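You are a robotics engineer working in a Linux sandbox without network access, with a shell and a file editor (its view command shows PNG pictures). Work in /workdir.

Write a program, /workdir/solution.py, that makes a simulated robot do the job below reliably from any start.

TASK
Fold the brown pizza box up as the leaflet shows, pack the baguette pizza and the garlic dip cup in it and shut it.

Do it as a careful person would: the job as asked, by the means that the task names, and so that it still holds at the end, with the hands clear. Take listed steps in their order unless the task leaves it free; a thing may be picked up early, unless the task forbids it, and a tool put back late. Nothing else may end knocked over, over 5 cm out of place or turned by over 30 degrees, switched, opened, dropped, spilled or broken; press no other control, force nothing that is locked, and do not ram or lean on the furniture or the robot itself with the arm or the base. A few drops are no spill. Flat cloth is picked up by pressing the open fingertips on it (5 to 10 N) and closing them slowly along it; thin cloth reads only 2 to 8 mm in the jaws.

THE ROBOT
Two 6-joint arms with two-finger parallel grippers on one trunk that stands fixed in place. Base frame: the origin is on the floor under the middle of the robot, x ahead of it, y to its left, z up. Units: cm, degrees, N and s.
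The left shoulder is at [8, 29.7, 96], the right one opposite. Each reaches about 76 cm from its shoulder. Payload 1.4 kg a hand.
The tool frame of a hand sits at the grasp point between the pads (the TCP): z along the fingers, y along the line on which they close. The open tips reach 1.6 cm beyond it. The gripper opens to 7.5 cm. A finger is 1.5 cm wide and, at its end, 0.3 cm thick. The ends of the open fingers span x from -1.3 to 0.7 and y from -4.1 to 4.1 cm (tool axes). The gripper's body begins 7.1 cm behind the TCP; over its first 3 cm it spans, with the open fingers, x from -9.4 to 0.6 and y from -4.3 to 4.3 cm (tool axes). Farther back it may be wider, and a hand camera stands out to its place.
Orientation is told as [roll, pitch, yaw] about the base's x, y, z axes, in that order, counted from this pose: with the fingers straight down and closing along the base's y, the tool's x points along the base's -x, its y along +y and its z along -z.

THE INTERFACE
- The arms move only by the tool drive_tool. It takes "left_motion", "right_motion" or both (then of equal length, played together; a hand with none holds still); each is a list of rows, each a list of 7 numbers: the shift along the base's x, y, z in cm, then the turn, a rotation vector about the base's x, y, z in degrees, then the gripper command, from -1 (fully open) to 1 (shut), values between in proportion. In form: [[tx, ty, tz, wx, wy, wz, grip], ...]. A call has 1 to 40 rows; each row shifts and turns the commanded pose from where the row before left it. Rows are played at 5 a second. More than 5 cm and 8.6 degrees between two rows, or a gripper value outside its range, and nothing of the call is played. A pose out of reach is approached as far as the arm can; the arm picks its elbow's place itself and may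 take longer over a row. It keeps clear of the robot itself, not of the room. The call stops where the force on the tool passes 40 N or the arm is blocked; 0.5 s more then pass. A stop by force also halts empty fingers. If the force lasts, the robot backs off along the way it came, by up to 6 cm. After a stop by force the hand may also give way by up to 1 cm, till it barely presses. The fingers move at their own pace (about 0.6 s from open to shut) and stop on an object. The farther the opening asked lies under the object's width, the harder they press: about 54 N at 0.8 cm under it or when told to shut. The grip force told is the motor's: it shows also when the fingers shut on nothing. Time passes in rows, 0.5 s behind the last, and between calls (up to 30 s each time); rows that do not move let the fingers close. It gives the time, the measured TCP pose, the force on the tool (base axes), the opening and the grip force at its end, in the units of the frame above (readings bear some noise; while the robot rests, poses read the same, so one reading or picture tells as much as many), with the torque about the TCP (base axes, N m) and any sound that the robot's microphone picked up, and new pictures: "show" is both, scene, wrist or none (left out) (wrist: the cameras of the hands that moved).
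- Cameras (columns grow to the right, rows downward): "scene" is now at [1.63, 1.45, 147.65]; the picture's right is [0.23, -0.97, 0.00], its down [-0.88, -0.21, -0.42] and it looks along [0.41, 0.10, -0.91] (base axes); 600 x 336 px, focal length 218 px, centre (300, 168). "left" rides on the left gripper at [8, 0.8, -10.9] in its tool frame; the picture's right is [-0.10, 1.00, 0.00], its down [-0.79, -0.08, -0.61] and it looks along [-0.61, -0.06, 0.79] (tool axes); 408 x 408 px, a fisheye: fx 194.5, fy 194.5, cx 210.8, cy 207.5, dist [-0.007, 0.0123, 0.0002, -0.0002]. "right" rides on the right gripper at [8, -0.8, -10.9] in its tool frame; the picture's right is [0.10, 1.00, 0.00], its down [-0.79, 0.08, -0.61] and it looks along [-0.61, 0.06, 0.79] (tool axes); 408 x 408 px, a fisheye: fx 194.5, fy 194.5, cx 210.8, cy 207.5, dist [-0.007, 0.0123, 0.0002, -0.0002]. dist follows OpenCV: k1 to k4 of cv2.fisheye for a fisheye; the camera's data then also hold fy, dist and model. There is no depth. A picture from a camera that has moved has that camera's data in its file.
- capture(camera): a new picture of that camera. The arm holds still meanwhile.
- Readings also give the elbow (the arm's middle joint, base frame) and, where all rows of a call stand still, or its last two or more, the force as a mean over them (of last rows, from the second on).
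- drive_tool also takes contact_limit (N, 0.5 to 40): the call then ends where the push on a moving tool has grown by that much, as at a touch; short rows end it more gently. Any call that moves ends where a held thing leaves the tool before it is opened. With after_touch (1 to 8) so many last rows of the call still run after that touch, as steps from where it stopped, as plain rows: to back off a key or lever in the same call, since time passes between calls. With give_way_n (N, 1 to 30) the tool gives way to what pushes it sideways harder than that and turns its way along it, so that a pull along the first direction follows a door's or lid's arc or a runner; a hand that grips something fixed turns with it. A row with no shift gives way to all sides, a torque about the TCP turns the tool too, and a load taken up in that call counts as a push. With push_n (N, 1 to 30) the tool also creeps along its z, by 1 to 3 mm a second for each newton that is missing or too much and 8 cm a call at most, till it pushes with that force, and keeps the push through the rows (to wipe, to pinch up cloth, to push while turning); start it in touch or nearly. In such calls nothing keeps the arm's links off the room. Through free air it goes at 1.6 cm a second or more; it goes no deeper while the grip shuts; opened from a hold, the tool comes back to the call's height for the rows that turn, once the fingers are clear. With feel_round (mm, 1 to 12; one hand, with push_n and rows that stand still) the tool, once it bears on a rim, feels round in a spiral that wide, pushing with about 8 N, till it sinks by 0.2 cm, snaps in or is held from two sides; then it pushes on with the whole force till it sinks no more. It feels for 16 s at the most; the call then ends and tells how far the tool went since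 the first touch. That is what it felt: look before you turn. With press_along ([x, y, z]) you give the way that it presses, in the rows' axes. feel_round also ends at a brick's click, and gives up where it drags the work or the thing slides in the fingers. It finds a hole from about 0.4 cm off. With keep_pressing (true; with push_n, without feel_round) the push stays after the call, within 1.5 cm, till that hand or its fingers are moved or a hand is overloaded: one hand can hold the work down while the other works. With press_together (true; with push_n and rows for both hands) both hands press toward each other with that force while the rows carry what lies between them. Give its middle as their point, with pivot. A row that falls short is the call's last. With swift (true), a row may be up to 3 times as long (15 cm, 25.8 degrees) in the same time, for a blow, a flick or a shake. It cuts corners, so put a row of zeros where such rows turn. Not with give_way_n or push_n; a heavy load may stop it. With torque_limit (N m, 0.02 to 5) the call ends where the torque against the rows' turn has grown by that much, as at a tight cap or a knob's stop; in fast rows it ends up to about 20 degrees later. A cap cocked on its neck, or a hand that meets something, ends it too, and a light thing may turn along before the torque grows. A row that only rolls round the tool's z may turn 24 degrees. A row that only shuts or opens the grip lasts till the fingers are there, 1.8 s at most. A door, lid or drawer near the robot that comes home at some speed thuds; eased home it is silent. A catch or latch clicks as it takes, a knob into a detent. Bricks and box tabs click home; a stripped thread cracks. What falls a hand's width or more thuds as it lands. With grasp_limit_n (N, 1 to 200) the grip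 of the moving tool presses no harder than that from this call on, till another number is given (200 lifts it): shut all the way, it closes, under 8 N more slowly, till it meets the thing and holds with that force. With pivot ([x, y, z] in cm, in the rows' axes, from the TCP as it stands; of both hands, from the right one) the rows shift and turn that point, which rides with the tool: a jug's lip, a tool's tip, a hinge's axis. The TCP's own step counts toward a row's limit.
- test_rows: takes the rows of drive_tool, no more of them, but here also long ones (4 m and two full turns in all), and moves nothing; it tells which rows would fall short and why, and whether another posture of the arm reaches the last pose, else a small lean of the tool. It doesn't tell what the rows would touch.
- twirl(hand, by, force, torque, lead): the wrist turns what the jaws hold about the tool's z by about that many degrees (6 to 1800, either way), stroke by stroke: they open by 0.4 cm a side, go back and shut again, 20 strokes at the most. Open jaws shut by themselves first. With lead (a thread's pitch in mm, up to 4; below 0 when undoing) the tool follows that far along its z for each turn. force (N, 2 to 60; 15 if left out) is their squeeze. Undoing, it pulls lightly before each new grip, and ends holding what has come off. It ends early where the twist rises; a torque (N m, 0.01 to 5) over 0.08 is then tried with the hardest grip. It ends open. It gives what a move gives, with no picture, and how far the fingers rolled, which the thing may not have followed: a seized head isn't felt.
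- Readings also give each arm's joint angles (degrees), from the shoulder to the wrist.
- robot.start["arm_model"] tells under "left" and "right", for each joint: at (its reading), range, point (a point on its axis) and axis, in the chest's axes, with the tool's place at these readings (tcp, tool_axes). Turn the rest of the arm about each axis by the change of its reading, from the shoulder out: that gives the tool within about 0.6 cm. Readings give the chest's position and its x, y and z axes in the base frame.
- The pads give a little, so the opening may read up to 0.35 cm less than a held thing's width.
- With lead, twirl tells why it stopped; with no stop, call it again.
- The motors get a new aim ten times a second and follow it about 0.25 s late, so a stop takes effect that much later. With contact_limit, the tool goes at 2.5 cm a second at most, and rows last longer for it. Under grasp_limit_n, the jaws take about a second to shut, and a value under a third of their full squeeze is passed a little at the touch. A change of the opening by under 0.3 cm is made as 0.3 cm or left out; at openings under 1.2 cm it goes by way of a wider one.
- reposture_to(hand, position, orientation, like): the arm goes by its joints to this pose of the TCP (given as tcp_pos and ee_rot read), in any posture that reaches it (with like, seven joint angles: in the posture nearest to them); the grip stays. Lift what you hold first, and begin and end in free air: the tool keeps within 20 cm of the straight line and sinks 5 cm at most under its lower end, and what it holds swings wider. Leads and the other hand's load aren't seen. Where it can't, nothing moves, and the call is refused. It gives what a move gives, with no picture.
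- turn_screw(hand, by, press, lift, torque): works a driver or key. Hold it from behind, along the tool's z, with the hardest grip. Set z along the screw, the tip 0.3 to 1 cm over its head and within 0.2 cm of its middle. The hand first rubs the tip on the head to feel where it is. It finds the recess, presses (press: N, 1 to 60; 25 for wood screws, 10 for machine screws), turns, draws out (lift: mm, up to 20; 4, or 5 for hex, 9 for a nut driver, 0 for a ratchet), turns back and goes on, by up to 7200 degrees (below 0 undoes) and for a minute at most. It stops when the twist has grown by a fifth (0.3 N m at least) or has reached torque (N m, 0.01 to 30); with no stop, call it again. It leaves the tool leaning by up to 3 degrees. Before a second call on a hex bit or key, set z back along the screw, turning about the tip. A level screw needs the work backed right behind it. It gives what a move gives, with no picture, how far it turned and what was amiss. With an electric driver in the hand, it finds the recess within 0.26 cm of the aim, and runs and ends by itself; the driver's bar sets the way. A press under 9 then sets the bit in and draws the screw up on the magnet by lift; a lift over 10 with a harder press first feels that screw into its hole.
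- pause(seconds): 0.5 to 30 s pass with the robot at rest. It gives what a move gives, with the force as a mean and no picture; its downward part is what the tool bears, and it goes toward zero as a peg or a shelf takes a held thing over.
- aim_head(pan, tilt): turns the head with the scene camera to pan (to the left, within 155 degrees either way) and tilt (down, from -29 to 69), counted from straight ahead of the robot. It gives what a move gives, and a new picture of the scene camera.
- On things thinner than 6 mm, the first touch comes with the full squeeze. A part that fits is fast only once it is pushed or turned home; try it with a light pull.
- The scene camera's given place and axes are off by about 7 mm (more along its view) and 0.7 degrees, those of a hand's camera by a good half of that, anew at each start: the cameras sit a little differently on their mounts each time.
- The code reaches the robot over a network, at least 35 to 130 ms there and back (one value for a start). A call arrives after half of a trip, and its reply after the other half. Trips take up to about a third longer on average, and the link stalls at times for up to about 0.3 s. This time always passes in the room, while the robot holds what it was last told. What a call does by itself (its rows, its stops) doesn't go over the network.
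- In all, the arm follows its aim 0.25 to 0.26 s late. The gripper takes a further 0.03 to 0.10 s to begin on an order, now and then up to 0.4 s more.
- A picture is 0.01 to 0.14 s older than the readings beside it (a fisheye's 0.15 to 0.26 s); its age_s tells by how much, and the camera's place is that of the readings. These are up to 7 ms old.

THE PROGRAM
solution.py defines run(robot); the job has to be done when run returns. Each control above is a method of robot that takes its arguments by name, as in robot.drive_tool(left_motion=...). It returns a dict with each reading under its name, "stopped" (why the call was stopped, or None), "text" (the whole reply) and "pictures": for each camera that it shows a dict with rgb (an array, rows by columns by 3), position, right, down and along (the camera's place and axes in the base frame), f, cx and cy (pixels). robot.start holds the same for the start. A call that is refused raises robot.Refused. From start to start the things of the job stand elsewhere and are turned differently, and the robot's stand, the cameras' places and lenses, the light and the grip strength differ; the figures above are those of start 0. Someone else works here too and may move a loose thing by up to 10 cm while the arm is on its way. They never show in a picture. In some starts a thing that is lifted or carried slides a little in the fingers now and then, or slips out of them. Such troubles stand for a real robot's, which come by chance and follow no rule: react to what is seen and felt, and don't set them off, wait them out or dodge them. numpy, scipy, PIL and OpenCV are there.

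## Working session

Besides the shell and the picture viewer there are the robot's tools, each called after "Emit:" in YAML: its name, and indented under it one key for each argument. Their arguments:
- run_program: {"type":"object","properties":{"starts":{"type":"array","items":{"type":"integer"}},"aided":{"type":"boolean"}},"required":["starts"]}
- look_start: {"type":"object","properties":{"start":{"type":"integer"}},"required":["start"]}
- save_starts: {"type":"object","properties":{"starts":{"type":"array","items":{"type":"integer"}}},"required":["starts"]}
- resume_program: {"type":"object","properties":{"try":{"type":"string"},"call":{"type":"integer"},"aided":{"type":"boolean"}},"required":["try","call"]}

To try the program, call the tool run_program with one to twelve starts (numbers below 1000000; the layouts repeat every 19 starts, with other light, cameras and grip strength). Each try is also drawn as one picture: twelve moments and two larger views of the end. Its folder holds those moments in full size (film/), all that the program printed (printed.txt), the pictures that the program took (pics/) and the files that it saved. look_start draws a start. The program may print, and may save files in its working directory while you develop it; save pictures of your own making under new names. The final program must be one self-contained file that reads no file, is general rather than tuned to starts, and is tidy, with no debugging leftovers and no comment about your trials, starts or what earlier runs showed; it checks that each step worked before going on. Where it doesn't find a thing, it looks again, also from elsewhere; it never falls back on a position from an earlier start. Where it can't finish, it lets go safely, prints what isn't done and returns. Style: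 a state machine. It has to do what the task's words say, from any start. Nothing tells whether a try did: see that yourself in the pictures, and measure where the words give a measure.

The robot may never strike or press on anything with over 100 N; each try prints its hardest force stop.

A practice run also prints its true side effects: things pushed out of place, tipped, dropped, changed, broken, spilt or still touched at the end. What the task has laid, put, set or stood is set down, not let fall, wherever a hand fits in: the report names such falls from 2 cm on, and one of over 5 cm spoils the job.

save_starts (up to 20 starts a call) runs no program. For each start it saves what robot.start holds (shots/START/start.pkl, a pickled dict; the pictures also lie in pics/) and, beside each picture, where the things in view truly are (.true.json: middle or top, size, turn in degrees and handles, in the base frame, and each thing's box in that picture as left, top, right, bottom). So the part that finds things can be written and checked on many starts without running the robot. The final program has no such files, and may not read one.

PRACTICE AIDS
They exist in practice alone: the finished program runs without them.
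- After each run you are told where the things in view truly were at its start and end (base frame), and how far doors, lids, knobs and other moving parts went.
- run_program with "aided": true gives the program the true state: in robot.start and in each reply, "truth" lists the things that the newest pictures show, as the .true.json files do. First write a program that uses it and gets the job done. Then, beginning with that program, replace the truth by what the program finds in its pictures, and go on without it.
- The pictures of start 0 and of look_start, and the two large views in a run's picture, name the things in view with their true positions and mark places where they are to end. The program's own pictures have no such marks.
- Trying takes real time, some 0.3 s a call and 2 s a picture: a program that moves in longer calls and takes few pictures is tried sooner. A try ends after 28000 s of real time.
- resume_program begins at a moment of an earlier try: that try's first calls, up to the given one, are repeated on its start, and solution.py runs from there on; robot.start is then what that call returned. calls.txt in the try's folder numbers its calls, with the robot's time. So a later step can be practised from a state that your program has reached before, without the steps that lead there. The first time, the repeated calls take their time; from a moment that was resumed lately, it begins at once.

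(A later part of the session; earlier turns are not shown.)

```bash
cd /workdir && cat src/d_sight.py
```

```text
# ---------------------------------------------------------------- pictures

def blur(image, sigma):
    return cv2.GaussianBlur(image, (0, 0), sigma)


def sample(image, pixels, outside=0.):
    return map_coordinates(image, [pixels[..., 1], pixels[..., 0]], order=1, cval=outside)


class View:
    """A picture with its lens, and the maps in which card and edges are looked for."""

    def __init__(self, camera, picture):
        self.camera, self.lens = camera, picture
        axes = np.array([picture['right'], picture['down'], picture['along']]).T
        self.given = frame(Rotation.from_matrix(axes).as_matrix(), picture['position'])
        colour = np.log(blur(np.float32(picture['rgb']), .6) + 6)
        rows, columns = np.indices(colour.shape[:2])
        self.light = np.log(np.exp(colour).mean(-1))
        if camera == 'scene':
            grey, dark, self.inside = colour.reshape(-1, 3), np.median(self.light) - .6, rows >= 0
        else:
            grey = colour[335:395, 180:240].reshape(-1, 3)  # the gripper's housing
            dark, self.inside = np.median(grey.mean(1)) + .35, np.hypot(columns - 204, rows - 204) < 212
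        self.tint = colour - colour[..., 1:2] - np.median(grey - grey[:, 1:2], 0)
        self.card = np.clip((self.tint[..., 0] - self.tint[..., 2] - .06) / .34, 0, 1)
        self.clear = np.float32(self.inside & ((self.light > dark) | (self.card > .7)))
        self.busy = np.sqrt(blur(sum(g ** 2 for g in np.gradient(self.light)), 1.2))

    def project(self, camera, points):
        lens, seen = self.lens, place(inverse(camera), points)
        if 'dist' in lens:
            off = np.hypot(seen[..., 0], seen[..., 1]) + 1e-9
            angle = np.arctan2(off, seen[..., 2])
            scale = angle * np.polyval([*lens['dist'][::-1], 1], np.minimum(angle, 1.6) ** 2) / off
        else:
            scale = 1 / np.maximum(seen[..., 2], 1e-3)
        return seen[..., :2] * scale[..., None] * [lens['f'], lens.get('fy', lens['f'])] + [lens['cx'], lens['cy']]

    def fingertip(self, near):
        """The point of the dark finger that ends near this pixel, if it stands out."""
        corner = np.round(near).astype(int) - 18
        patch = cv2.resize(np.exp(self.light[corner[1]:corner[1] + 37, corner[0]:corner[0] + 37]), None, fx=4, fy=4)
        dark, bright = np.percentile(patch[-20:], 5), np.percentile(patch[:50], 20)
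        if bright < 1.7 * dark:
            return None
        parts = cv2.connectedComponents(np.uint8(patch < (dark + bright) / 2))[1]
        rows, columns = np.nonzero(parts == np.bincount(parts[-20:][parts[-20:] > 0]).argmax())
        if rows.min() < 4:
            return None
        return corner + (np.array([columns[rows < rows.min() + 8].mean(), rows.min()]) + .5) / 4 - .5


def behind(balls, eye, points, margin):
    """Tells which of the points the spheres hide from the eye."""
    rays, centres = points - eye, balls[:, :3] - eye
    depth = unit(rays) @ centres.T
    off = np.sqrt(np.maximum((centres ** 2).sum(1) - depth ** 2, 0))
    return ((depth > 3) & (depth < np.linalg.norm(rays, axis=1)[:, None] + 1) & (off < balls[:, 3] + margin)).any(1)


class Edges:
    """The edges of the folded box that an eye can see: against the background (`outer`), or raised rims over card."""
    _rim = [(k, *point, *outward) for k, panel in enumerate(PANELS.values())
            for point, outward in _along_rim(panel.outline, .5, .35)]
    PANEL = np.array(_rim)[:, 0].astype(int)
    POINT, OUTWARD = np.insert(np.array(_rim)[:, 1:3], 2, CARD / 2, 1), np.insert(np.array(_rim)[:, 3:], 2, 0, 1)
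    CUT = panel_at(POINT + .15 * OUTWARD) < 0

    def __init__(self, frames, eye):
        """All in the box's frame; `frames` holds the panels' frames in their order."""
        axes = frames[self.PANEL, :3, :3]
        middle = self.placed(frames, self.PANEL, self.POINT)
        outward, face = np.einsum('nij,nj->ni', axes, self.OUTWARD), axes[:, :, 2]
        ray = unit(middle - eye)
        aside = unit(np.cross(np.cross(face, outward), ray))
        aside *= np.where((aside * outward).sum(1) < 0, -1, 1)[:, None]
        hits = self._hits(frames, eye, middle + .1 * aside)
        hits[self.PANEL, np.arange(len(middle))] = np.inf
        seen = (1 - hits.min(0)) * np.linalg.norm(middle - eye, axis=1) < .35
        covered = [np.isfinite(self._hits(frames, eye, middle + step * aside)).any(0) for step in (.4, 1.)]
        outer, facing = ~covered[0] & ~covered[1], (ray * outward).sum(1) < 0
        keep = seen & (outer | covered[0] & self.CUT & (middle[:, 2] > .8) & (abs((ray * face).sum(1)) > .15))
        rise = np.sign((aside * face).sum(1)) * np.where(facing, np.where(outer, .08, 0), CARD / 2)
        self.panel, self.local, self.outer = self.PANEL[keep], (self.POINT + rise[:, None] * Z)[keep], outer[keep]
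        self.along, self.aside = np.cross(face, outward)[keep], aside[keep]
        self.points = self.placed(frames, self.panel, self.local)

    @staticmethod
    def placed(frames, panel, local):
        return np.einsum('nij,nj->ni', frames[panel, :3, :3], local) + frames[panel, :3, 3]

    @staticmethod
    def _hits(frames, eye, targets):
        """For each panel and target, the share of the way at which the ray meets that panel."""
        start = np.einsum('kji,kj->ki', frames[:, :3, :3], eye - frames[:, :3, 3])[:, None]
        rays = (targets - eye) @ frames[:, :3, :3]
        hits = np.full(rays.shape[:2], np.inf)
        for level in (.03, CARD - .03):
            share = (level - start[..., 2]) / (rays[..., 2] + 1e-9)
            met = (panel_at(start + share[..., None] * rays) == np.arange(len(frames))[:, None]) & (share > 0)
            hits = np.where(met, np.minimum(hits, share), hits)
        return hits


Shot = namedtuple('Shot', 'view read load width hiding')


class Sight:
    """A Kalman filter over the box's place, its folds and the errors of the arms and cameras, fed by pictures."""
    FOLDS = slice(4, 18)  # they follow the box's x, y, z and yaw
    OWN = {'left': slice(18, 43), 'right': slice(43, 68), 'scene': slice(68, 74)}
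    FINGERTIP = np.array([.68, .19, TIP])  # as the camera sees it; y counts from the pad

    def __init__(self, body, scene):
        self.body, self.scene = body, scene
        self.state = np.r_[44, 12, scene.table, 0, np.zeros(14), Arm.USUAL, Arm.USUAL, np.zeros(6)]
        self.doubt = np.diag(np.r_[30, 30, 2, 40, np.full(14, .3), Arm.SPREAD, Arm.SPREAD, .5, .5, .5, .5, .5, .9] ** 2)
        self.mounts = {hand: inverse(body.read_pose(hand)) @ View(hand, body.reading['pictures'][hand]).given for hand in HANDS}
        self.postures = {hand: body.joints(hand) for hand in HANDS}
        self.locked = set()
        self._publish()

    def _publish(self):
        for name in self.scene.packed & set(self.scene.food):
            self.scene.food[name] = self._box(self.state) @ inverse(self.scene.box) @ self.scene.food[name]
        self.scene.box, self.scene.table = self._box(self.state), self.state[2]
        self.scene.angles = dict(zip(HINGES, self.state[self.FOLDS]))
        for hand in HANDS:
            self.body.arms[hand].errors = self.state[self.OWN[hand]]

    @staticmethod
    def _box(state):
        return frame(turn(Z, state[3]), state[:3])

    def _frames(self, state):
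        return np.array([*panel_frames(dict(zip(HINGES, state[self.FOLDS]))).values()])

    def camera(self, shot, state=None):
        """Where the camera truly was."""
        name = shot.view.camera
        errors = (self.state if state is None else state)[self.OWN[name]]
        if name == 'scene':
            return shot.view.given @ nudge(errors)
        return self.body.arms[name].true_pose(shot.read, shot.load, errors) @ self.mounts[name] @ nudge(errors[Arm.CAMERA])

    def shoot(self, camera):
        body = self.body
        view = View(camera, body.robot.capture(camera=camera)['pictures'][camera])
        arms = np.vstack([body.balls(hand) + [0, 0, 0, .2 if hand == camera else 1] for hand in HANDS])
        if camera == 'scene':
            return Shot(view, None, None, None, arms)
        return Shot(view, view.given @ inverse(self.mounts[camera]), body.load(camera), body.width(camera), arms)

    # What the robot's own work changes

    def box_may_move(self, shift, spin, to=None):
        if to is not None:
            self.state[[0, 1, 3]] = *to[:2, 3], atan(to[1, 0], to[0, 0])
        self.doubt[[0, 1, 3], [0, 1, 3]] += np.square([shift, shift, spin])
        self._publish()

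    def expect(self, spread, **angles):
        """These folds should now stand at these angles, each give or take `spread`."""
        for name, angle in angles.items():
            k = self.FOLDS.start + HINGES.index(name)
            self.state[k], self.doubt[k], self.doubt[:, k] = angle, 0, 0
            self.doubt[k, k] = spread ** 2
        self._publish()

    def lock(self, **angles):
        """These folds are held at these angles for good."""
        self.locked |= set(angles)
        self.expect(.3, **angles)

    def may_bend(self, spread, **shares):
        """These folds may have moved together, each by its share of `spread`."""
        way = np.zeros(len(self.state))
        way[self.FOLDS] = [shares.get(name, 0) for name in HINGES]
        self.doubt += spread ** 2 * np.outer(way, way)

    def spread(self, *names):
        """The doubt that is left about the sum of these folds."""
        picked = [self.FOLDS.start + HINGES.index(name) for name in names]
        return np.sqrt(self.doubt[np.ix_(picked, picked)].sum())

    def telling(self, eye, name):
        """How well an eye at this place can read a fold's angle."""
        way = np.r_[np.zeros(4), np.array(HINGES) == name, np.zeros(len(self.state) - 18)]
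        eye, marks = place(inverse(self.scene.box), eye), []
        for off in np.array([-1, 0, .7]) * min(self.spread(name), 15):
            frames = self._frames(self.state + off * way)
            edges = Edges(frames, eye)
            moves = Edges.placed(self._frames(self.state + (off + 1) * way), edges.panel, edges.local) - edges.points
            shifts = (moves * edges.aside).sum(1) / np.linalg.norm(edges.points - eye, axis=1)
            face_on = abs((unit(edges.points - eye) * frames[edges.panel, :3, 2]).sum(1))
            marks.append(np.linalg.norm(shifts * np.where(edges.outer, 1, .4) * np.minimum(face_on / .25, 1)))
        return min(marks)

    # Fitting the box to a picture

    def _edges(self, shot, state):
        """The edges in view, with their pixels and their outward normals in the picture."""
        view, box = shot.view, self._box(state)
        camera = inverse(box) @ self.camera(shot, state)
        edges = Edges(self._frames(state), camera[:3, 3])
        pixels = view.project(camera, edges.points)
        along = unit(view.project(camera, edges.points + .1 * edges.along) - pixels)
        normals = along[:, ::-1] * [1, -1]
        normals *= np.sign(((view.project(camera, edges.points + .1 * edges.aside) - pixels) * normals).sum(1))[:, None]
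        hiding = np.vstack([shot.hiding, self.scene.food_balls()])
        hidden = behind(hiding, place(box, camera[:3, 3]), place(box, edges.points), .15)
        keep = (sample(np.float32(view.inside), pixels) > .9) & ~hidden
        return edges.panel[keep], edges.local[keep], edges.outer[keep], pixels[keep], normals[keep]

    @staticmethod
    def _profile(view, outer, pixels, normals, steps):
        """How much of an edge there is at these steps along each normal, from 0 to about 1."""
        def at(image, shift):
            return sample(image, pixels[:, None] + normals[:, None] * (steps + shift)[:, None])
        step = .6 * (at(view.card, -1) - at(view.card, 1)) + .5 * (at(view.card, -3) - at(view.card, 3))
        ridge = np.tanh((at(view.busy, 0) - (at(view.busy, -5) + at(view.busy, 5)) / 2) / .06)
        return np.where(outer[:, None], step, ridge), np.minimum(at(view.clear, -3.5), at(view.clear, 3.5)) > .9

    def _agreement(self, shot, state, panels):
        panel, _, outer, pixels, normals = self._edges(shot, state)
        picked = np.isin(panel, panels)
        strength, clear = self._profile(shot.view, outer[picked], pixels[picked], normals[picked], np.arange(-1.5, 1.6, .75))
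        return ((strength.max(1, initial=0) - .35) * clear.all(1)).sum()

    def _scan(self, shot, state, doubt):
        """Tries the doubtful folds through their whole range; gives the state and the panels that were not made out."""
        unseen = []
        spreads, ways = np.linalg.eigh(doubt[self.FOLDS, self.FOLDS])
        doubtful = [(np.sqrt(s), w) for s, w in zip(spreads[::-1], ways.T[::-1]) if s > 3.5 ** 2]
        for spread, way in doubtful * (1 + (len(doubtful) > 1)):
            way = np.r_[np.zeros(4), way, np.zeros(len(state) - 18)]
            panels = np.flatnonzero(abs(self._frames(state + way) - self._frames(state)).max((1, 2)) > .03)
            done = (state - self.state) @ way
            steps = np.arange(-3 * spread, 3 * spread, 1.5 if len(panels) > 3 else 2.5)
            trials = [(step, state + (step - done) * way) for step in steps]
            trials = [(step, trial) for step, trial in trials if trial[self.FOLDS][abs(way[self.FOLDS]) > .3].min() > -25]
            scores = [self._agreement(shot, trial, panels) - (step / spread) ** 2 for step, trial in trials]
            unseen = [k for k in unseen if k not in panels]
            if max(scores) > 2.5:
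                state = trials[np.argmax(scores)][1]
            else:
                unseen += list(panels)
        return state, unseen

    def _tips(self, shot):
        """The fingertips in the tool's frame and in the picture."""
        if shot.view.camera == 'scene' or shot.width < OPEN - .2:
            return np.zeros((0, 3)), np.zeros((0, 2))
        mount = self.mounts[shot.view.camera]
        tips = [(self.FINGERTIP + Y * shot.width / 2) * [1, s, 1] for s in (-1, 1)]
        found = [(tip, shot.view.fingertip(shot.view.project(mount, tip))) for tip in tips]
        found = [pair for pair in found if pair[1] is not None]
        return np.reshape([tip for tip, _ in found], (-1, 3)), np.reshape([pixel for _, pixel in found], (-1, 2))

    def _refine(self, shot, state, doubt, skipped, rounds, widest):
        """Pulls the state to the nearest edges; gives it with its doubt and the count and share of edges that fit."""
        view, own = shot.view, self.OWN[shot.view.camera]
        tips, tip_pixels = self._tips(shot)
        free = np.r_[0:18, own.start:own.stop]
        for k in range(rounds):
            if k % 3 == 0:
                found = self._edges(shot, state)
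                panel, local, outer, _, normals = (a[~np.isin(found[0], skipped)] for a in found)

                def predict(x):
                    camera = inverse(self._box(x)) @ self.camera(shot, x)
                    pixels = view.project(camera, Edges.placed(self._frames(x), panel, local))
                    seen = view.project(self.mounts[view.camera] @ nudge(x[own][Arm.CAMERA]), tips) if len(tips) else tip_pixels
                    return pixels, np.r_[(pixels * normals).sum(1), seen.ravel()]
                base = predict(state)[1]
                slopes = np.zeros((len(base), len(state)))
                slopes[:, free] = np.transpose([predict(state + step)[1] - base for step in .02 * np.eye(len(state))[free]]) / .02
                vague = 3 * np.sqrt(((slopes @ doubt) * slopes).sum(1))[:len(panel)]
            pixels, now = predict(state)
            reach = np.maximum(np.minimum(vague, widest) * .6 ** k, 2.5)
            steps = np.arange(-reach.max(initial=3) - 1, reach.max(initial=3) + 1.1, .25)
            strength, clear = self._profile(view, outer, pixels, normals, steps)
            strength *= clear & (abs(steps) < reach[:, None] + 1)
            best = steps[np.argmax(strength * np.exp(-.3 * (steps / reach[:, None]) ** 2), 1)]
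            peak = np.where(abs(steps - best[:, None]) < 2, strength, 0)
            top = peak.max(1, initial=0)
            share = np.maximum(peak - .75 * top[:, None], 0)
            misses = np.r_[share @ steps / (share.sum(1) + 1e-9), tip_pixels.ravel() - now[len(panel):]]
            trust = np.r_[(top > .35) * np.where(outer, 1 / 1.5 ** 2, 1 / 3 ** 2), np.full(tips.size // 3 * 2, 2.)]
            scale = np.r_[np.maximum(reach / 3, .8), np.full(tips.size // 3 * 2, max(8 * .6 ** k, 1.))]
            move = np.zeros(len(state))
            for _ in range(4):
                weights = trust / (1 + ((misses - slopes @ move) / scale) ** 2)
                after = np.linalg.inv(np.linalg.inv(doubt) + slopes.T @ (weights[:, None] * slopes))
                move = after @ (slopes.T @ (weights * misses) + np.linalg.solve(doubt, self.state - state))
            state = state + move
        fits = ((top > .35) & (abs(misses - slopes @ move)[:len(panel)] < 1.3))[outer]
        return state, (after + after.T) / 2, fits.sum(), fits.sum() / max(clear[outer][:, len(steps) // 2].sum(), 1)

    def _search(self, shot, span, spin):
        """The state with the box where its shape best matches the card in the picture."""
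        view, state, camera = shot.view, self.state.copy(), self.camera(shot)
        edges = Edges(self._frames(state), place(inverse(self._box(state)), camera[:3, 3]))
        around = (edges.points + 1.6 * edges.aside)[edges.outer][::3]
        points = np.vstack([(edges.points - 1.2 * edges.aside)[edges.outer][::3], self.scene.box_points()[::9], around])
        signs = np.r_[np.ones(len(points) - len(around)), -1.5 * np.ones(len(around))]
        image = blur((view.card - .5) * view.clear, 1)
        for reach, turns, pitch in ((span, spin, 1.5), (1.5, 4, .5)):
            shifts = np.mgrid[-reach:reach + .1:pitch, -reach:reach + .1:pitch, 0:1].reshape(3, -1).T + state[:3]
            yaws = state[3] + np.arange(-turns, turns + .1, 2.6 * pitch)
            scores = np.array([sample(image, view.project(camera, shifts[:, None] + points @ turn(Z, yaw).T)) @ signs
                               for yaw in yaws])
            best = np.unravel_index(scores.argmax(), scores.shape)
            state[:4] = *shifts[best[1]], yaws[best[0]]
        return state

    def _fit(self, shot, state, doubt, widest):
        vague = np.sqrt(np.diag(doubt)[self.FOLDS]) > 3.5
        if vague.any():
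            moved = abs(self._frames(state + np.r_[np.zeros(4), vague, np.zeros(len(state) - 18)]) - self._frames(state))
            state = self._refine(shot, state, doubt, np.flatnonzero(moved.max((1, 2)) > 1e-6), 3, widest)[0]
        state, unseen = self._scan(shot, state, doubt)
        return self._refine(shot, state, doubt, unseen, 6, 7 if vague.any() else widest)

    def _forget_posture(self, shot):
        hand = shot.view.camera
        posture = joints_of(hand, shot.read)
        kept = np.exp(-np.linalg.norm(posture - self.postures[hand]) / 50 - .05)
        picked = np.arange(len(self.state))[self.OWN[hand]][Arm.PASSING]
        self.postures[hand] = posture
        self.state[picked] *= kept
        self.doubt[picked] *= kept
        self.doubt[:, picked] *= kept
        self.doubt[picked, picked] += (1 - kept ** 2) * Arm.SPREAD[Arm.PASSING] ** 2

    def reconsider(self, shot, guesses):
        """Looks for the box all over the bench, with its folds as they were or as in the guess that fits best."""
        state, doubt = self.state, self.doubt
        best = 0, state, doubt
        for guess in ({}, *guesses):
            self.state, self.doubt = state.copy(), doubt.copy()
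            self.expect(4, **guess)
            score = self.observe(shot, 27, 40) and self._agreement(shot, self.state, range(len(PANELS)))
            if score > 1.05 * best[0]:
                best = score, self.state, self.doubt
        score, self.state, self.doubt = best
        self._publish()
        return score > 0

    def observe(self, shot, span=12., spin=24.):
        """Updates the estimate from a picture; tells whether the box was made out in it."""
        if shot.view.camera in HANDS:
            self._forget_posture(shot)
        creeping = [abs(angle) > 5 and name not in self.locked for name, angle in self.scene.angles.items()]
        self.doubt[self.FOLDS, self.FOLDS] += np.diag(creeping) * .5 ** 2
        state, doubt, count, share = self._fit(shot, self.state, self.doubt, 14)
        if share < .75 and span:
            loose = self.doubt.copy()
            loose[[0, 1, 3], [0, 1, 3]] += 16, 16, 50
            again = self._fit(shot, self._search(shot, span, spin), loose, 14)
            if again[3] > share + .1 and again[2] > count:
                state, doubt, count, share = again
        if count < 20 or share < .55:
            return False
        self.state, self.doubt = state, doubt
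        self._publish()
        return True
```

```bash
cd /workdir && cat src/f_moves.py src/g_fold.py
```

```text
# ---------------------------------------------------------------- moving about

class Setback(Exception):
    """A step did not go as planned; the state machine looks again and retries."""


Option = namedtuple('Option', 'hand move cost')  # a move starts from hover(); outline() has goals that stand for all of it


def grip_axes(closing, lean=0., roll=0., flip=1):
    """Tool axes with the fingers down and closing along the level direction `closing`.

    The hand then rolls about that direction and leans towards it; `flip` picks the camera's side.
    """
    along = unit(np.asarray(closing, float))
    aside = cross(Z, along)
    return turn(aside, lean) @ turn(along, roll) @ np.array([flip * aside, flip * along, -Z]).T


def lifted(pose, height):
    return frame(pose[:3, :3], pose[:3, 3] + height * Z)


def between(A, B, t):
    step = t * step_between(A, B)
    return frame(Rotation.from_rotvec(step[3:], degrees=True).as_matrix() @ A[:3, :3], A[:3, 3] + step[:3])


def hand_at(goal):
    return placed_balls(goal.pose, hand_balls(goal.width))


def taken_by(hand, goal):
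    return np.vstack(arm_balls(hand, joints_of(hand, goal.pose), goal.width))


def swept(option):
    """Spheres over all that the arm takes up during a move."""
    return np.vstack([taken_by(option.hand, goal) for goal in option.move.outline()])


class Viewpoint:
    """The open hand's camera looks along `sight` at a target, just beyond the fingertips."""

    def __init__(self, target, distance, sight, yaw):
        R = turn(cross(-Z, sight) + 1e-6 * X, np.degrees(np.arccos(-sight[2]))) @ turn(Z, yaw) @ FINGERS_DOWN @ turn(Y, 10)
        self.pose = frame(R, target - distance * sight - R @ CAMERA_AT)

    def outline(self):
        return [Goal(self.pose, OPEN)]


class Mover:
    """Judges poses and takes a hand through free air."""
    PARKED = {'left': np.array([50., -10, 100, 70, 0, 0]), 'right': np.array([-50., -10, 100, 70, 0, 0])}
    PACE = np.array([3, 3, 4, 6, 6, 8])  # joint steps of a route
    ARCHES = ((0, 0, 0), (0, 0, 3), (0, 0, 6), (5, 0, 4), (0, 5, 3), (0, 0, 10), (0, 9, 5), (8, 0, 10), (-8, 0, 10), (0, 14, 8),
              (0, 0, 15), (-6, 10, 14), (0, 0, 20), (-12, 0, 20), (-6, 0, 26))  # ahead, to the arm's own side and up

    def __init__(self, body, scene):
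        self.body, self.scene = body, scene
        self.busy = set()

    def clearance(self, hand, q, width, obstacles):
        """Free space round the arm; the fingers may come down to the table."""
        balls = np.vstack(arm_balls(hand, q, width))
        bulky = balls[balls[:, 3] > 1]
        return min(gap(balls, obstacles), (bulky[:, 2] - bulky[:, 3]).min() - self.scene.table)

    def ease(self, hand, goals, obstacles, enough=-np.inf, snug=NOTHING):
        """How well the arm can do these goals: above 0 it can, and 1 is with room to spare.

        The fingers may come close to what is `snug`.
        """
        arm, worst = self.body.arms[hand], 1.
        for goal in goals:
            free = arm.command(goal.pose)
            loaded = free if goal.force is None else arm.command(goal.pose, goal.force, goal.at)
            worst = min(worst, (leeway(free) - 1) / 12, (leeway(loaded) - 1) / 12, (23 - abs(loaded - free).max()) / 3)
            if worst > enough:
                q = joints_of(hand, goal.pose)
                worst = min(worst, (self.clearance(hand, q, goal.width, obstacles) - .3) / 1.5,
                            4 * gap(arm_balls(hand, q, goal.width)[0], snug),
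                            body_gap(hand, free, goal.width) / 1.5, body_gap(hand, loaded, goal.width) / 1.5)
            if worst <= enough:
                break
        return worst

    def choose(self, options, obstacles, snug=NOTHING, least=0.):
        """The option with the most ease less its cost, or None where none can be done."""
        best, best_score = None, -np.inf
        taken = np.vstack([obstacles] + [self.body.balls(hand) + [0, 0, 0, 1] for hand in self.busy])
        for option in sorted(options, key=lambda option: option.cost):
            if 1 - option.cost <= best_score:
                break
            ease = self.ease(option.hand, option.move.outline(), taken, max(best_score + option.cost, least), snug)
            if ease > least and ease - option.cost > best_score:
                best, best_score = option, ease - option.cost
        return best

    def way(self, hand, pose):
        """How many steps the arm is from a pose."""
        return abs((joints_of(hand, pose) - joints_of(hand, self.body.aim[hand])) / self.PACE).max()

    def _arches(self, hand, start, end):
        """Routes of joint angles from start to end, the lowest first."""
        for out, aside, rise in self.ARCHES:
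            corners = [start]
            for q in (start, end) if rise else ():
                high = joints_of(hand, frame(np.eye(3), [out, aside * np.sign(SHOULDER[hand][1]), rise]) @ links_of(hand, q).tool)
                high[2] = max(high[2], FORE_BEND + 12)
                asked = self.body.arms[hand].command(links_of(hand, high).tool)[3]
                high[3] += np.clip(asked, -85, 85) - asked
                corners.append(high)
            corners.append(end)
            yield [a + (b - a) * t for a, b in zip(corners, corners[1:])
                   for t in np.linspace(0, 1, int((abs(b - a) / self.PACE).max()) + 2)[1:]]

    def _route(self, hand, start, end, width, obstacles, wary):
        """The poses of the lowest arch that is clear. It may be as tight as its ends only near them, if that can be had."""
        @cache
        def margins(q):
            pose = links_of(hand, q).tool
            return pose, np.array([self.clearance(hand, q, width, obstacles), pose[2, 3] - self.scene.table,
                                   body_gap(hand, self.body.arms[hand].command(pose), width)])

        def clear(q, room, growth):
            pose, has = margins(q)
            near_ends = [tight - .3 + growth * np.linalg.norm((pose - at)[:3, 3])
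                         for at, tight in map(margins, (tuple(start), tuple(end)))]
            return (has >= np.min([(room, 6, .5 + wary), *near_ends], 0)).all()

        routes = [[tuple(q) for q in route] for route in self._arches(hand, start, end)]
        for room, growth in ((3, .4), (3, .1), (3, 0), (2, 0), (1.3, 0)):
            for route in routes:
                if all(clear(q, room, growth) for q in route):
                    return [margins(q)[0] for q in route]
        return None

    def travel(self, hand, pose, width=None, may_shoo=True):
        """Takes the hand through free air to a pose, moving the other arm aside if it is idle and in the way."""
        body, end = self.body, joints_of(hand, pose)
        may_shoo = may_shoo and other(hand) not in self.busy
        for attempt in range(4):
            obstacles = np.vstack([self.scene.obstacles(), body.balls(other(hand))])
            span = max(body.width(hand), width or 0)
            route = None
            if gap(np.vstack(arm_balls(hand, end, span)), body.balls(other(hand))) > (5 if may_shoo else .3):
                route = self._route(hand, body.joints(hand), end, span, obstacles, attempt)
            if route is None and may_shoo:
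                self.park(other(hand))
                may_shoo = False
                continue
            if route is None:
                raise Setback('no free way for the %s hand' % hand)
            if body.move(hand, *[Goal(step, width) for step in route], speed=4.5, spin=8.4, wait=2) and not body.strayed(hand):
                return
        raise Setback('the %s hand does not get to its place' % hand)

    def make_way(self, option):
        """Parks the other arm if it is idle and near to what this move takes up."""
        idle = other(option.hand)
        if idle not in self.busy and gap(swept(option), self.body.balls(idle)) < 5:
            self.park(idle)

    def park(self, hand):
        pose = links_of(hand, self.PARKED[hand]).tool
        if self.way(hand, pose) > 2:
            self.travel(hand, pose, may_shoo=False)


# ---------------------------------------------------------------- holding and sliding the box

def tip_goal(R, tip, force=None, width=0.):
    return Goal(frame(R, tip - TIP * R[:, 2]), width, force, tip)


class Press:
    """The lowest edge of the shut fingertips bears with a force on a spot of the box."""

    def __init__(self, box, R, spot, force):
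        self.box, self.R, self.spot, self.force = box, R, spot, force
        end = SHUT_FINGERS[:8] @ R.T
        self.edge = end[end[:, 2] < end[:, 2].min() + .15].mean(0)

    def goal(self, lift=0., force=None):
        return tip_goal(self.R, place(self.box, self.spot) - self.edge + lift * Z, force)

    def bearing(self, pose):
        """Where on the box a hand in this pose bears."""
        return place(inverse(self.box), place(pose, [0, 0, TIP]) + self.edge)

    def hover(self):
        return self.goal(6)

    def landing(self):
        return [self.goal(1), self.goal(), self.goal(force=self.force)]

    def leaving(self):
        return [self.goal(), self.hover()]

    def outline(self):
        return [self.hover(), self.landing()[-1]]


class Slide:
    """Both open fingertips press on the box's floor and draw it over the table.

    They can turn it only while it glides, so a short way with much turn is lengthened by loops.
    """
    PRESS, DRAG, LOOP = 17., .35, 1.5

    def __init__(self, start, end, spot, yaw, roll, spread):
        self.spread, self.grip = spread, frame(grip_axes(turn(Z, yaw) @ Y, 0, roll), [*spot, CARD])
        shift, spin = apart(start, end)
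        self.loops = min(int(np.ceil(max(.6 * spin - shift - 1.5, 0) / 9)), 3)
        lag = np.clip(step_between(start, end)[5], -3, 3)
        self.start, self.end = start @ self.grip, end @ self.grip @ frame(turn(self.grip[2, :3], lag), 0 * Z)

    def tips(self, t):
        phase = 360 * self.loops * t
        return frame(np.eye(3), self.LOOP * np.array([1 - cos(phase), sin(phase), 0])) @ between(self.start, self.end, t)

    def goal(self, t, press=0., drag=0., lift=0.):
        tips, way = lifted(self.tips(t), lift), (self.tips(t + .005) - self.tips(t - .005))[:3, 3] * 100
        return tip_goal(tips[:3, :3], tips[:3, 3], press * (drag * way / max(np.linalg.norm(way), 1) - Z), self.spread)

    def box_at(self, t):
        return self.tips(t) @ inverse(self.grip)

    def hover(self):
        return self.goal(0, lift=6.5)

    def landing(self):
        return [self.goal(0, lift=1), self.goal(0), self.goal(0, self.PRESS)]

    def drawing(self):
        return [self.goal(t, self.PRESS, self.DRAG) for t in np.linspace(0, 1, 9 + 12 * self.loops)]

    def leaving(self):
        return [self.goal(1, self.PRESS / 2), self.goal(1), self.goal(1, lift=6.5)]

    def outline(self):
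        return [self.hover(), *self.drawing()[::4], self.leaving()[-1]]

# ---------------------------------------------------------------- creasing a flap that lies on the table

Flap = namedtuple('Flap', 'middle outward length spread panels')
FLAPS = {'inner': Flap((0, -14.2), (0, -1), 4.33, 1.9, ('top', 'inner')),
         'side+': Flap((9.05, 0), (1, 0), 4.3, 3.5, ('side+',)),
         'side-': Flap((-9.05, 0), (-1, 0), 4.3, 3.5, ('side-',)),
         'flap': Flap((0, 32.), (0, 1), 3.35, 3, ('flap',))}


def sprung_from(bend):
    """The angle to which a crease springs back from this bend."""
    return .58 * (bend - 10)


class Stroke:
    """One bend of a flap by one hand.

    The inner fingertip pins the card to the table behind the crease. The outer finger takes the
    flap's edge, and the hand leans inwards about the inner tip while the jaws close. A flat flap
    is lifted by friction alone, so it takes a few strokes, each from the bend that the last one left.
    """

    def __init__(self, box, flap, bend, goal, along, roll, flip, effort=1., most_lean=28.):
        self.length, self.bend, self.roll, self.flip, self.most_lean = flap.length, bend, roll, flip, most_lean
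        self.effort, self.choices = effort, (along, roll, flip, effort)
        self.out = box[:3, :3] @ [*flap.outward, 0]
        self.crease = place(box, [*flap.middle, CARD]) + along * cross(Z, self.out)
        self.flat = bend < 11
        stiff = bend < 4.5 and len(flap.panels) == 1
        self.inset = 1. if stiff else min(6.9 - self.length * cos(bend), self.length * (.8 if bend < 44 else 1.3))
        self.inset = min(self.inset, 2.3) if self.flat else self.inset
        self.lean, self.skew = (-atan(CARD, self.length + self.inset) if self.flat else 0.), 0.
        self.end = min(goal, 30. if stiff else 60. if bend < 18 else 110. if bend < 44 else
                       132. if self.inset < self.length + .5 else 180.)
        self.squeeze = 15. if stiff else 12.
        self.tip = self.crease - self.inset * self.out
        self.last = self.lean, self.start_width()

    def goal(self, lean, width, lift=0., down=0., inward=0., share=0., opening=None):
        """The hand with its inner tip `lift` over its place; the press acts at `share` of the way to the outer tip."""
        R = grip_axes(self.out, -lean - self.skew, self.roll, self.flip)
        across, at = self.flip * R[:, 1], self.tip + lift * Z
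        return Goal(frame(R, at + across * width / 2 - TIP * R[:, 2]), width if opening is None else opening,
                    -self.effort * (down * Z + inward * self.out), at + share * width * across)

    def anchor(self, pose, width):
        """Counts on from where the inner tip has come down; two tips down also tell the hand's true lean."""
        self.tip = place(pose, [0, -self.flip * width / 2, TIP])
        self.inset = (self.crease - self.tip) @ self.out
        if self.flat:
            self.skew = np.clip(atan(self.flip * pose[2, 1], 1) + atan(CARD, width), -3, 3)

    def feel(self, pose, width):
        """With the edge between the jaws, their width tells how far the inner tip is from the crease."""
        self.tip = place(pose, [0, -self.flip * width / 2, TIP])
        self.inset = width + .1 - self.length * cos(self.bend)

    def gain(self):
        """By how much more the flap should stay bent after the stroke."""
        return max(.6 * (self.end - 11) - self.bend, 0)

    def width_at(self, bend, lean):
        if bend - lean < 90:
            return self.length * cos(bend - lean) + self.inset * cos(lean) + CARD / 2 * sin(bend - lean)
        return (self.inset * sin(bend) + CARD) / sin(bend - lean)

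    def lean_at(self, bend):
        """The lean at which the flap's edge stays on the same spot of the outer pad."""
        leans = np.linspace(-5, 60, 131)
        overlap = self.length * sin(bend - leans) - self.inset * sin(leans)
        first = self.length * sin(self.bend - self.lean) - self.inset * sin(self.lean)
        return np.interp(-first, -overlap, leans)

    def start_width(self):
        return min(OPEN, self.width_at(self.bend, self.lean) + .9)

    def hover(self):
        return self.goal(self.lean, self.start_width(), lift=self.length * sin(self.bend) + 1.5)

    def landing(self):
        width = self.start_width()
        return [self.goal(self.lean, width, lift=1), self.goal(self.lean, width),
                self.goal(self.lean, width, down=18, share=.5 if self.flat else 0)]

    def taking(self):
        width = self.width_at(self.bend, self.lean)
        return [self.goal(self.lean, self.start_width(), down=23, inward=4, share=.25 * self.flat),
                self.goal(self.lean, width, down=23, inward=4, share=.25 * self.flat, opening=width - 1.2 * (self.bend < 35))]

    def bending(self):
        goals = []
        for bend in np.r_[[self.bend] * 3 * int(self.bend < 18), np.linspace(self.bend, self.end, 9)[1:]]:
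            lean = self.lean_at(bend) if self.bend < 44 else self.most_lean * min(1, (bend - self.bend) / 40)
            if lean > self.most_lean + 2 and self.bend < 18:
                break
            lean = min(lean, self.most_lean)
            width, over = self.width_at(bend, lean), np.clip((bend - 115) / 35, 0, 1)
            goals.append(self.goal(lean, width, down=26 - 3 * over, inward=(5.5 if self.flat else 4.5) * (1 - .5 * over),
                                   share=-.15 + .85 * over, opening=max(width - (1.3 if self.bend < 18 else .6), 0)))
            self.last, reached = (lean, width), bend
        self.end = reached
        return goals

    def outline(self):
        return [self.landing()[-1], *self.bending()[::-3], self.hover()]

    def leaving(self):
        """The tip keeps the card pinned until the flap has sprung back."""
        lean, width = self.last
        wide = min(OPEN, width + 4.5)
        opening = [self.goal(lean * (1 - .6 * t), width + (wide - width) * t, down=20) for t in (.25, .5, .75, 1, 1)]
        return opening + [self.goal(.4 * lean, wide), self.goal(.2 * lean, wide, lift=self.length + 1.5)]
```

```bash
cd /workdir && cat src/h_ears.py src/i_front.py src/j_lid.py
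```

```text
# ---------------------------------------------------------------- the ears


def free_axes(towards, leans):
    """Tool axes for shut fingers, leaning towards each of some level directions, with a cost for the lean."""
    for direction in towards:
        for lean in leans:
            for yaw in range(0, 360, 30):
                yield turn(cross(Z, direction), lean) @ grip_axes(turn(Z, yaw) @ Y), lean / 100


def blend(R0, R1, t):
    return Rotation.from_rotvec(np.clip(t, 0, 1) * Rotation.from_matrix(R1 @ R0.T).as_rotvec()).as_matrix() @ R0


class EarSweep:
    """Shut fingertips take an ear round its crease, turning from the axes R0 to R1 on the way.

    At first they must push low and far out, or the soft side tips inwards and the ear digs into the card.
    """
    SPLAYED = -14.  # how an ear stands before it is folded
    MOST_TIPPING = .72

    def __init__(self, scene, ear, end, R0, R1):
        s, e = (1 if ear[-1] == '+' else -1), (1 if ear[0] == 'b' else -1)
        side = scene.box @ panel_frames(scene.angles)['side' + ear[-1]]
        self.root = place(side, [10.2 * s, 9.22 * e, CARD / 2])
        self.along, self.inward, self.up = e * side[:3, 1], side[:3, 2], s * side[:3, 0]
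        self.length = 4.87 if e > 0 else 5.45
        self.first = min(scene.angles[ear], 70 if scene.angles[ear] > 55 else 0)
        self.end, self.R0, self.R1 = end, R0, R1

    def touch(self, bend):
        """Axes, fingertip and push at this bend, and the height of the touch over its distance from the crease."""
        R = blend(self.R0, self.R1, (bend - 85) / 50)
        ray, normal = cos(bend) * self.along + sin(bend) * self.inward, cos(bend) * self.inward - sin(bend) * self.along
        radius = self.length - np.interp(bend, [80, 140], [1.3, 1.8])
        points = SHUT_FINGERS @ R.T @ np.array([ray, self.up, normal]).T + [radius, 0, 0]
        points = points[(points[:, 1] < 2.9) & (points[:, 0] < self.length)]
        out, height, stand_off = points[np.argmax(points[:, 2] - .03 * points[:, 1])]
        return R, self.root + radius * ray - (stand_off + CARD / 2) * normal, normal, (height + 1) / max(out, .5)

    def tipping(self):
        return np.mean([self.touch(bend)[3] for bend in (10, 35, 60, 85)])

    def goal(self, bend, clear=0., lift=0., push=0.):
        R, tip, normal, _ = self.touch(bend)
        return tip_goal(R, tip - clear * normal + lift * Z, push * normal)

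    def hover(self):
        return self.goal(self.first, 1.2, 4.5)

    def starting(self):
        pushing = [self.goal(bend, push=2) for bend in np.linspace(self.first, 85, 7)[1:]]
        return [self.hover(), self.goal(self.first, 1.2), *pushing]

    def ending(self):
        return [self.goal(bend, push=2) for bend in np.linspace(85, self.end, 5)[1:]]

    def leaving(self):
        return [self.goal(self.end - 30), self.goal(self.end - 65, .5), self.goal(self.end - 65, .5, 5)]

    def outline(self):
        return [self.goal(self.first, 1.2), self.goal(85, push=2)] + (self.ending()[::-2] if self.end > 85 else [])


# ---------------------------------------------------------------- the front wall

class Roll:
    """One hand raises the front wall and rolls the inner wall over it.

    Shut fingers slip under the inner wall's lifted edge and sweep it up. The jaws then open, so
    that one finger backs the front wall while the other turns the inner wall down against it.
    """
    RAISED = 16.  # from this angle on, a finger gets behind the front wall itself
    HELD = .7  # the opening to ask for that holds the doubled wall lightly

    def __init__(self, scene, u, roll):
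        self.box, self.u, self.roll = scene.box, u, roll
        self.front, self.over = scene.angles['front'], max(scene.angles['top'] + scene.angles['inner'], 38)
        self.flat = self.front < self.RAISED

    def goal(self, tip, lean, width=0., force=(0, 0), opening=None):
        """The inner fingertip at (v, z) = `tip`, the hand leaning outwards."""
        R = grip_axes(self.box[:3, 1], -lean, self.roll)
        at = place(self.box, [self.u, *tip])
        return Goal(frame(R, at - R[:, 1] * width / 2 - TIP * R[:, 2]), width if opening is None else opening,
                    self.box[:3, :3] @ [0, *force], at)

    @staticmethod
    def on_inner_wall(front, over, off, radius=2.2):
        """A point `off` outside the inner wall, and the way to push there."""
        top = min(.78 * over, 90)
        point = np.array([-9.55, CARD / 2])
        for length, bend in ((4.32, front), (.68, front + top), (radius, front + over)):
            point = point + length * np.array([-cos(bend), sin(bend)])
        push = np.array([sin(front + over), cos(front + over)])
        return point - off * push, push

    def turned(self, pose, width):
        """How far the inner wall is turned over if the inner fingertip rests on it."""
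        tip, overs = place(inverse(self.box) @ pose, [0, width / 2, TIP])[1:], np.arange(10., 185, 2)
        behind = [(tip - point) @ push for point, push in (self.on_inner_wall(91, over, .25) for over in overs)]
        return overs[np.argmin(np.abs(behind))]

    def backing(self, front, clear=0., push=0.):
        """The outer fingertip is `clear` off the front wall, and the inner one over the inner wall."""
        ray, normal = np.array([-cos(front), sin(front)]), np.array([sin(front), cos(front)])
        return self.goal([-9.55, CARD / 2] + 3 * ray - (clear + CARD / 2) * normal + 6 * cos(45), 45, 6., push * normal)

    def hover(self):
        return self.goal((-20.2, 7), 45) if self.flat else Goal(lifted(self.backing(90, 6).pose, 3), 6.)

    def landing(self):
        if self.flat:
            return [self.goal((-20.2, 1.3), 45), self.goal((-19.8, .3), 45), self.goal((-17.7, .3), 45, force=(2, 0))]
        return [Goal(frame(np.eye(3), -away * self.box[:3, 1]) @ self.backing(self.front, .3).pose, 6.) for away in (3, 0)]

    def raising(self):
        if not self.flat:
            return [self.backing(front, push=5) for front in np.linspace(self.front, 91, 6)]
        goals = []
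        for front in np.linspace(5, 90, 9):
            tip, push = self.on_inner_wall(front, self.over, .3 + max(0, 45 - front) / 40, np.interp(front, [5, 50], [2.8, 2.6]))
            goals.append(self.goal(tip, 45, np.interp(front, [25, 70], [0, 4.8]), 4 * push))
        return goals

    def turning(self, over, force):
        lean = np.interp(over, [45, 90, 135, 160], [44, 26, 6, 0])
        tip, push = self.on_inner_wall(91, over, .25, 2.9)
        width = max((tip[0] + 9.85) / cos(lean), np.interp(over, [45, 70, 100], [4.8, 4.4, 0]))
        held = np.clip((over - 70) / 30, 0, 1)
        return self.goal(tip, lean, width, (force * push[0] * (1 - held) + 3 * held, force * push[1]), width - .6 * (over > 125))

    def straddling(self):
        """The fingertips are near the floor: only from there can they push tabs on that scrape along it."""
        return self.goal((-6.7, .9), 0, 3.1, (2, -11))

    def pinching(self, press=0., opening=0.):
        """The jaws hold the doubled wall low down."""
        width = max(opening, .98)
        return self.goal((-9.21 + width / 2, .8), 0, width, (0, -press), opening)

    def leaving(self):
        """The jaws open wide, or an unlocked wall would spring open and wedge between them."""
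        opening = [self.goal((-8.2, 1.6), 0, width) for width in (2, 4, 6, OPEN, OPEN)]
        return [self.pinching(0, self.HELD), *opening, self.goal((-7.5, 9), 0, OPEN)]

    def outline(self):
        turning = [self.turning(over, 14) for over in (60, 100, 140)]
        return [self.hover(), self.landing()[-1], self.raising()[-1], *turning, self.straddling(), self.pinching(10)]


class RidgePress(Press):
    """The middle of the shut fingertips bears on the inner corner of the doubled wall's top."""

    def __init__(self, box, R, u, shift, force):
        super().__init__(box, R, (u, -8.9 + shift, 4.9), -force * Z)
        self.edge = np.zeros(3)

    def hover(self):
        return tip_goal(self.R, place(self.box, self.spot) - 3.5 * self.R[:, 2])



# ---------------------------------------------------------------- the lid

def lid_point(opened, along, off, kink=0.):
    """A point of the lid as (v, z), with the back wall and lid bent by `opened` in all; `off` counts inwards.

    The crease between them takes a small part of the bend, or the `kink` that it has already.
    """
    back = min(opened - max(np.clip(opened / 5, 0, 14), kink), 90)
    hinge = np.array([9.55 + 4.32 * cos(back), CARD / 2 + 4.32 * sin(back)])
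    return hinge + along * np.array([cos(opened), sin(opened)]) + off * np.array([-sin(opened), cos(opened)])


class FlapGrip:
    """The jaws round the lid's flap, with the fingertips 1 cm from its crease."""
    SLOT, FLATTEST = 2.2, 55.  # the loose opening, and the most that the hand can lean over the table

    def __init__(self, scene, end, roll, flip):
        self.end, self.roll, self.flip, self.flap = end, roll, flip, scene.angles['flap']
        self.aim_at(scene)

    def aim_at(self, scene):
        self.box, self.opened, self.kink = scene.box, scene.opened(), scene.angles['lid']

    def axes(self, opened, bend):
        return grip_axes(self.box[:3, 1], min(90 - bend - opened, self.FLATTEST), self.roll, self.flip)

    def goal(self, opened, bend, width=0., back_off=0.):
        R, tip = self.axes(opened, bend), place(self.box, [0, *lid_point(opened, 18.13 + cos(bend), sin(bend), self.kink)])
        return tip_goal(R, tip - back_off * R[:, 2], width=width)


class LidLift(FlapGrip):
    """Gets a fingertip under the flat lid's flap, pinches it and bends the lid up far enough to get behind it."""
    TAKEN = 8.  # the lid's angle at the pinch

    def scoop(self, under, lift=0., press=0.):
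        """The lower fingertip on the table, `under` the flap's edge."""
        R, (v, _) = self.axes(0, 0), lid_point(self.opened, 18.13 + 3.35 * cos(self.flap) - under, 0)
        lower = place(self.box, [0, v, .3 + lift])
        return Goal(frame(R, lower - self.flip * R[:, 1] * self.SLOT / 2 - TIP * R[:, 2]), self.SLOT, -press * Z, lower)

    def hover(self):
        return self.scoop(-2, 6)

    def taking(self):
        return [self.scoop(-1.4, .8), self.scoop(-1.4, press=2), self.scoop(1.1, press=2),
                self.goal(max(self.TAKEN, self.opened), self.flap, self.SLOT)]

    def rest(self):
        return .45 * (self.end - 25)

    def lifting(self):
        return [self.goal(opened, self.flap) for opened in np.linspace(self.TAKEN, self.end, 10)[1:]]

    def lowering(self):
        return [self.goal(opened, self.flap) for opened in np.linspace(self.end, self.rest(), 7)[1:]]

    def leaving(self):
        return [self.goal(self.rest(), self.flap, 4.)] * 3 + [self.goal(self.rest(), self.flap, 4., 4)]

    def outline(self):
        return [self.hover(), self.taking()[2], *self.lifting()[::-4]]


class LidPush:
    """Shut fingers push the lid from behind, `u` off its middle; the hand's roll changes on the way."""
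    ALONG, LOWEST = 13., 14.  # where it is pushed, and the least angle at which the fingers get behind it
    ROLLS = [((first, last), abs(first) / 120 + abs(last) / 70) for first in (-15, -28, -42) for last in (0, -12, -24)]

    def __init__(self, scene, end, u, rolls, flip):
        self.box, self.end, self.u, self.rolls, self.flip = scene.box, end, u, rolls, flip
        self.first = max(scene.opened() - max(scene.angles['lid'] - 14, 0) / 4, self.LOWEST)
        self.beyond = 5 + 4 * max(cos(self.first + scene.angles['flap']), 0)  # the fingers come down clear of the flap's edge

    def goal(self, opened, push=0., aside=0., lift=0.):
        lean = np.interp(opened, [20, 60, 100, 160], [55, 52, 42, 26])
        along, off = np.interp(opened, [60, 160], [15.3, self.ALONG]), np.interp(opened + lean, [70, 110], [2.6, .3])
        v, z = lid_point(opened, along, -off)
        R = grip_axes(self.box[:3, 1], lean, np.interp(opened, [45, 120], self.rolls), self.flip)
        force = push * self.box[:3, :3] @ [0, -sin(opened), cos(opened)]
        return tip_goal(R, place(self.box, [self.u, v + aside, max(z, .6) + lift]), force)

    def hover(self):
        return self.goal(self.first, aside=self.beyond, lift=2)

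    def pushing(self):
        steps = int((self.end - self.first) / 6) + 3
        return [self.goal(self.first, aside=4)] + [self.goal(opened, 1.5) for opened in np.linspace(self.first, self.end, steps)]

    def leaving(self, rest):
        return [self.goal(opened) for opened in np.linspace(self.end - 6, rest, 6)] + [self.goal(rest, aside=5)]

    def outline(self):
        return [self.pushing()[0], self.hover(), *[self.goal(opened) for opened in np.linspace(self.end, 60, 4)]]


class FlapTurn(FlapGrip):
    """Pinches the raised lid's flap and turns it in."""
    WIDE = 5.

    def __init__(self, scene, end, roll, flip):
        super().__init__(scene, end, roll, flip)
        self.rest = max(sprung_from(end), self.flap)

    def hover(self):
        return self.goal(self.opened, self.flap, self.WIDE, 6)

    def taking(self):
        return [self.hover(), self.goal(self.opened, self.flap, self.WIDE)]

    def bending(self):
        return [self.goal(self.opened, bend) for bend in np.linspace(self.flap, self.end, 9)]

    def easing(self):
        return [self.goal(self.opened, bend) for bend in np.linspace(self.end, self.rest, 5)]

    def leaving(self):
        return [self.goal(self.opened, self.rest, self.WIDE, back_off) for back_off in (0, 6)]

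    def outline(self):
        return [self.hover(), *self.bending()[::4], self.leaving()[-1]]


class WingTurn:
    """Pinches a wing of the raised lid by its upper corner and rolls it in, from the angle `first` to `end`.

    The fingers point down the crease, but their edge keeps off it by `slants`, so that the inner one has room in
    the narrowing fold. The wrist may have its own room only if the lid is carried along by the angle `carry`.
    """
    CORNER, DEPTH, WIDE = 16.2, 2., 6.  # where along the lid the wing is taken, how deep, and with what opening
    WAYS_IN = ((7, 0), (1, 5))  # from over the lid's end or from beyond the wing's edge

    def __init__(self, scene, wing, flip, first, end, carry, slants, way_in):
        self.side, self.flip, self.bend = 1 if wing[-1] == '+' else -1, flip, scene.angles[wing]
        self.first, self.end, self.carry, self.slants, self.way_in = first, end, carry, slants, np.array(way_in)
        self.rest = max(sprung_from(end) + 6, self.bend)
        self.radius = 1.3 if end < 120 else 1.6 + self.DEPTH * sin(slants[0])
        self.aim_at(scene)

    def aim_at(self, scene):
        self.box, self.opened, self.kink = scene.box, scene.opened(), scene.angles['lid']

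    def goal(self, turned, carried=0., width=0., lag=0., off=(0, 0)):
        """The jaws' plane stands like a wing that is bent by `turned`; they are centred on one that is bent `lag` less."""
        slant = np.interp(turned, [max(self.first, 55), self.end], self.slants)
        slope = 0 if self.flip > 0 else 42  # the fingers have a straight edge and a sloping one
        edge = np.array([.6 * self.flip - self.DEPTH * sin(slope), 0, TIP - self.DEPTH * cos(slope)])
        ray, outside = (np.array([self.side * cos(angle), 0, sin(angle)]) for angle in (turned, turned - 90))
        z, x = -cos(slope + slant) * Y - sin(slope + slant) * ray, self.flip * (sin(slope + slant) * Y - cos(slope + slant) * ray)
        R, opened = np.array([x, cross(z, x), z]).T, self.opened + carried
        at = (self.radius + off[1]) * ray + 2.2 * sin(lag) * outside + off[0] * Y
        lid = frame(turn(X, opened), [self.side * 8.58, *lid_point(opened, self.CORNER, 0, self.kink + .35 * carried)])
        return Goal(self.box @ lid @ frame(R, at - R @ edge), width)

    def around(self, bend, out=0.):
        turned = max(bend, self.first)
        return self.goal(turned, 0, self.WIDE, turned - bend, out * self.way_in)

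    def hover(self):
        return self.around(self.bend, 1)

    def taking(self):
        lag = self.first - self.bend  # jaws that close askew press the lid away from them
        return [self.hover(), self.around(self.bend), self.goal(self.first, 0, self.WIDE, lag / 2, (0, -lag / 70))]

    def bending(self):
        return [self.goal(*angles) for angles in np.linspace((self.first, 0), (self.end, self.carry), 9)]

    def easing(self):
        return [self.goal(*angles) for angles in np.linspace((self.end, self.carry), (max(self.rest, self.first), 0), 6)]

    def leaving(self):
        return [self.around(self.rest), self.around(self.rest, 1)]

    def outline(self):
        return [*self.bending()[::-2], self.hover(), self.around(self.bend), *self.leaving()]


class LidShut(LidPush):
    """Pushes the lid until it is ajar. The rear fingertip then keeps it down, while the front one
    reaches over its edge, bends the flap in and leads it behind the front wall.
    """
    LOWEST, AJAR, ENTERED = 24., 160., 173.
    LED = -7.8  # the v at which the fingertip leads the flap down
    HOME, SPRUNG = {'back': 89, 'lid': 92, 'flap': 86}, {'back': 48, 'lid': 52}

    def __init__(self, scene, u, rolls, flip):
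        super().__init__(scene, self.AJAR, u, rolls, flip)

    def straddle(self, opened, front, pull=0., press=1.5, lift=0.):
        """The rear fingertip on the lid and the front one at (v, z) = `front`."""
        rear = lid_point(opened, self.ALONG, -.3)
        span = front - rear
        R = grip_axes(self.box[:3, 1], atan(span[1], -span[0]), self.rolls[1], self.flip)
        middle, at = (place(self.box, [self.u, *point]) + lift * Z for point in (rear + span / 2, rear))
        return Goal(frame(R, middle - TIP * R[:, 2]), np.linalg.norm(span), pull * self.box[:3, 1] - press * Z, at)

    def reaching(self):
        along = [self.straddle(self.AJAR, lid_point(self.AJAR, self.ALONG + width, -.3 - .1 * width))
                 for width in np.arange(.8, 7.3, .8)]
        return along + [self.straddle(self.AJAR, lid_point(self.AJAR, 20.15, depth)) for depth in (0, 1, 1.9)]

    def leading(self, opened):
        return np.array([self.LED, lid_point(opened, 18.13, 0)[1] - 2])

    def bending(self):
        first, last = lid_point(self.AJAR, 20.15, 1.9), self.leading(165)
        return [self.straddle(self.AJAR + 5 * t, first + t * (last - first), 2.5 * t) for t in np.linspace(0, 1, 7)[1:]]

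    def entering(self):
        return [self.straddle(opened, self.leading(opened), 2.5) for opened in np.linspace(165, self.ENTERED, 5)[1:]]

    def pressing(self, press=10., lift=0.):
        return self.straddle(180, np.array([-9.9, 5.9]), 0, press, lift)

    def closing(self):
        return [self.straddle(174, np.array([-8.6, 5.3]), 1.5), self.straddle(175, np.array([-9.5, 5.8])),
                self.pressing(3), self.pressing()]

    def outline(self):
        return super().outline() + [self.reaching()[-1], self.entering()[-1], self.pressing()]
```

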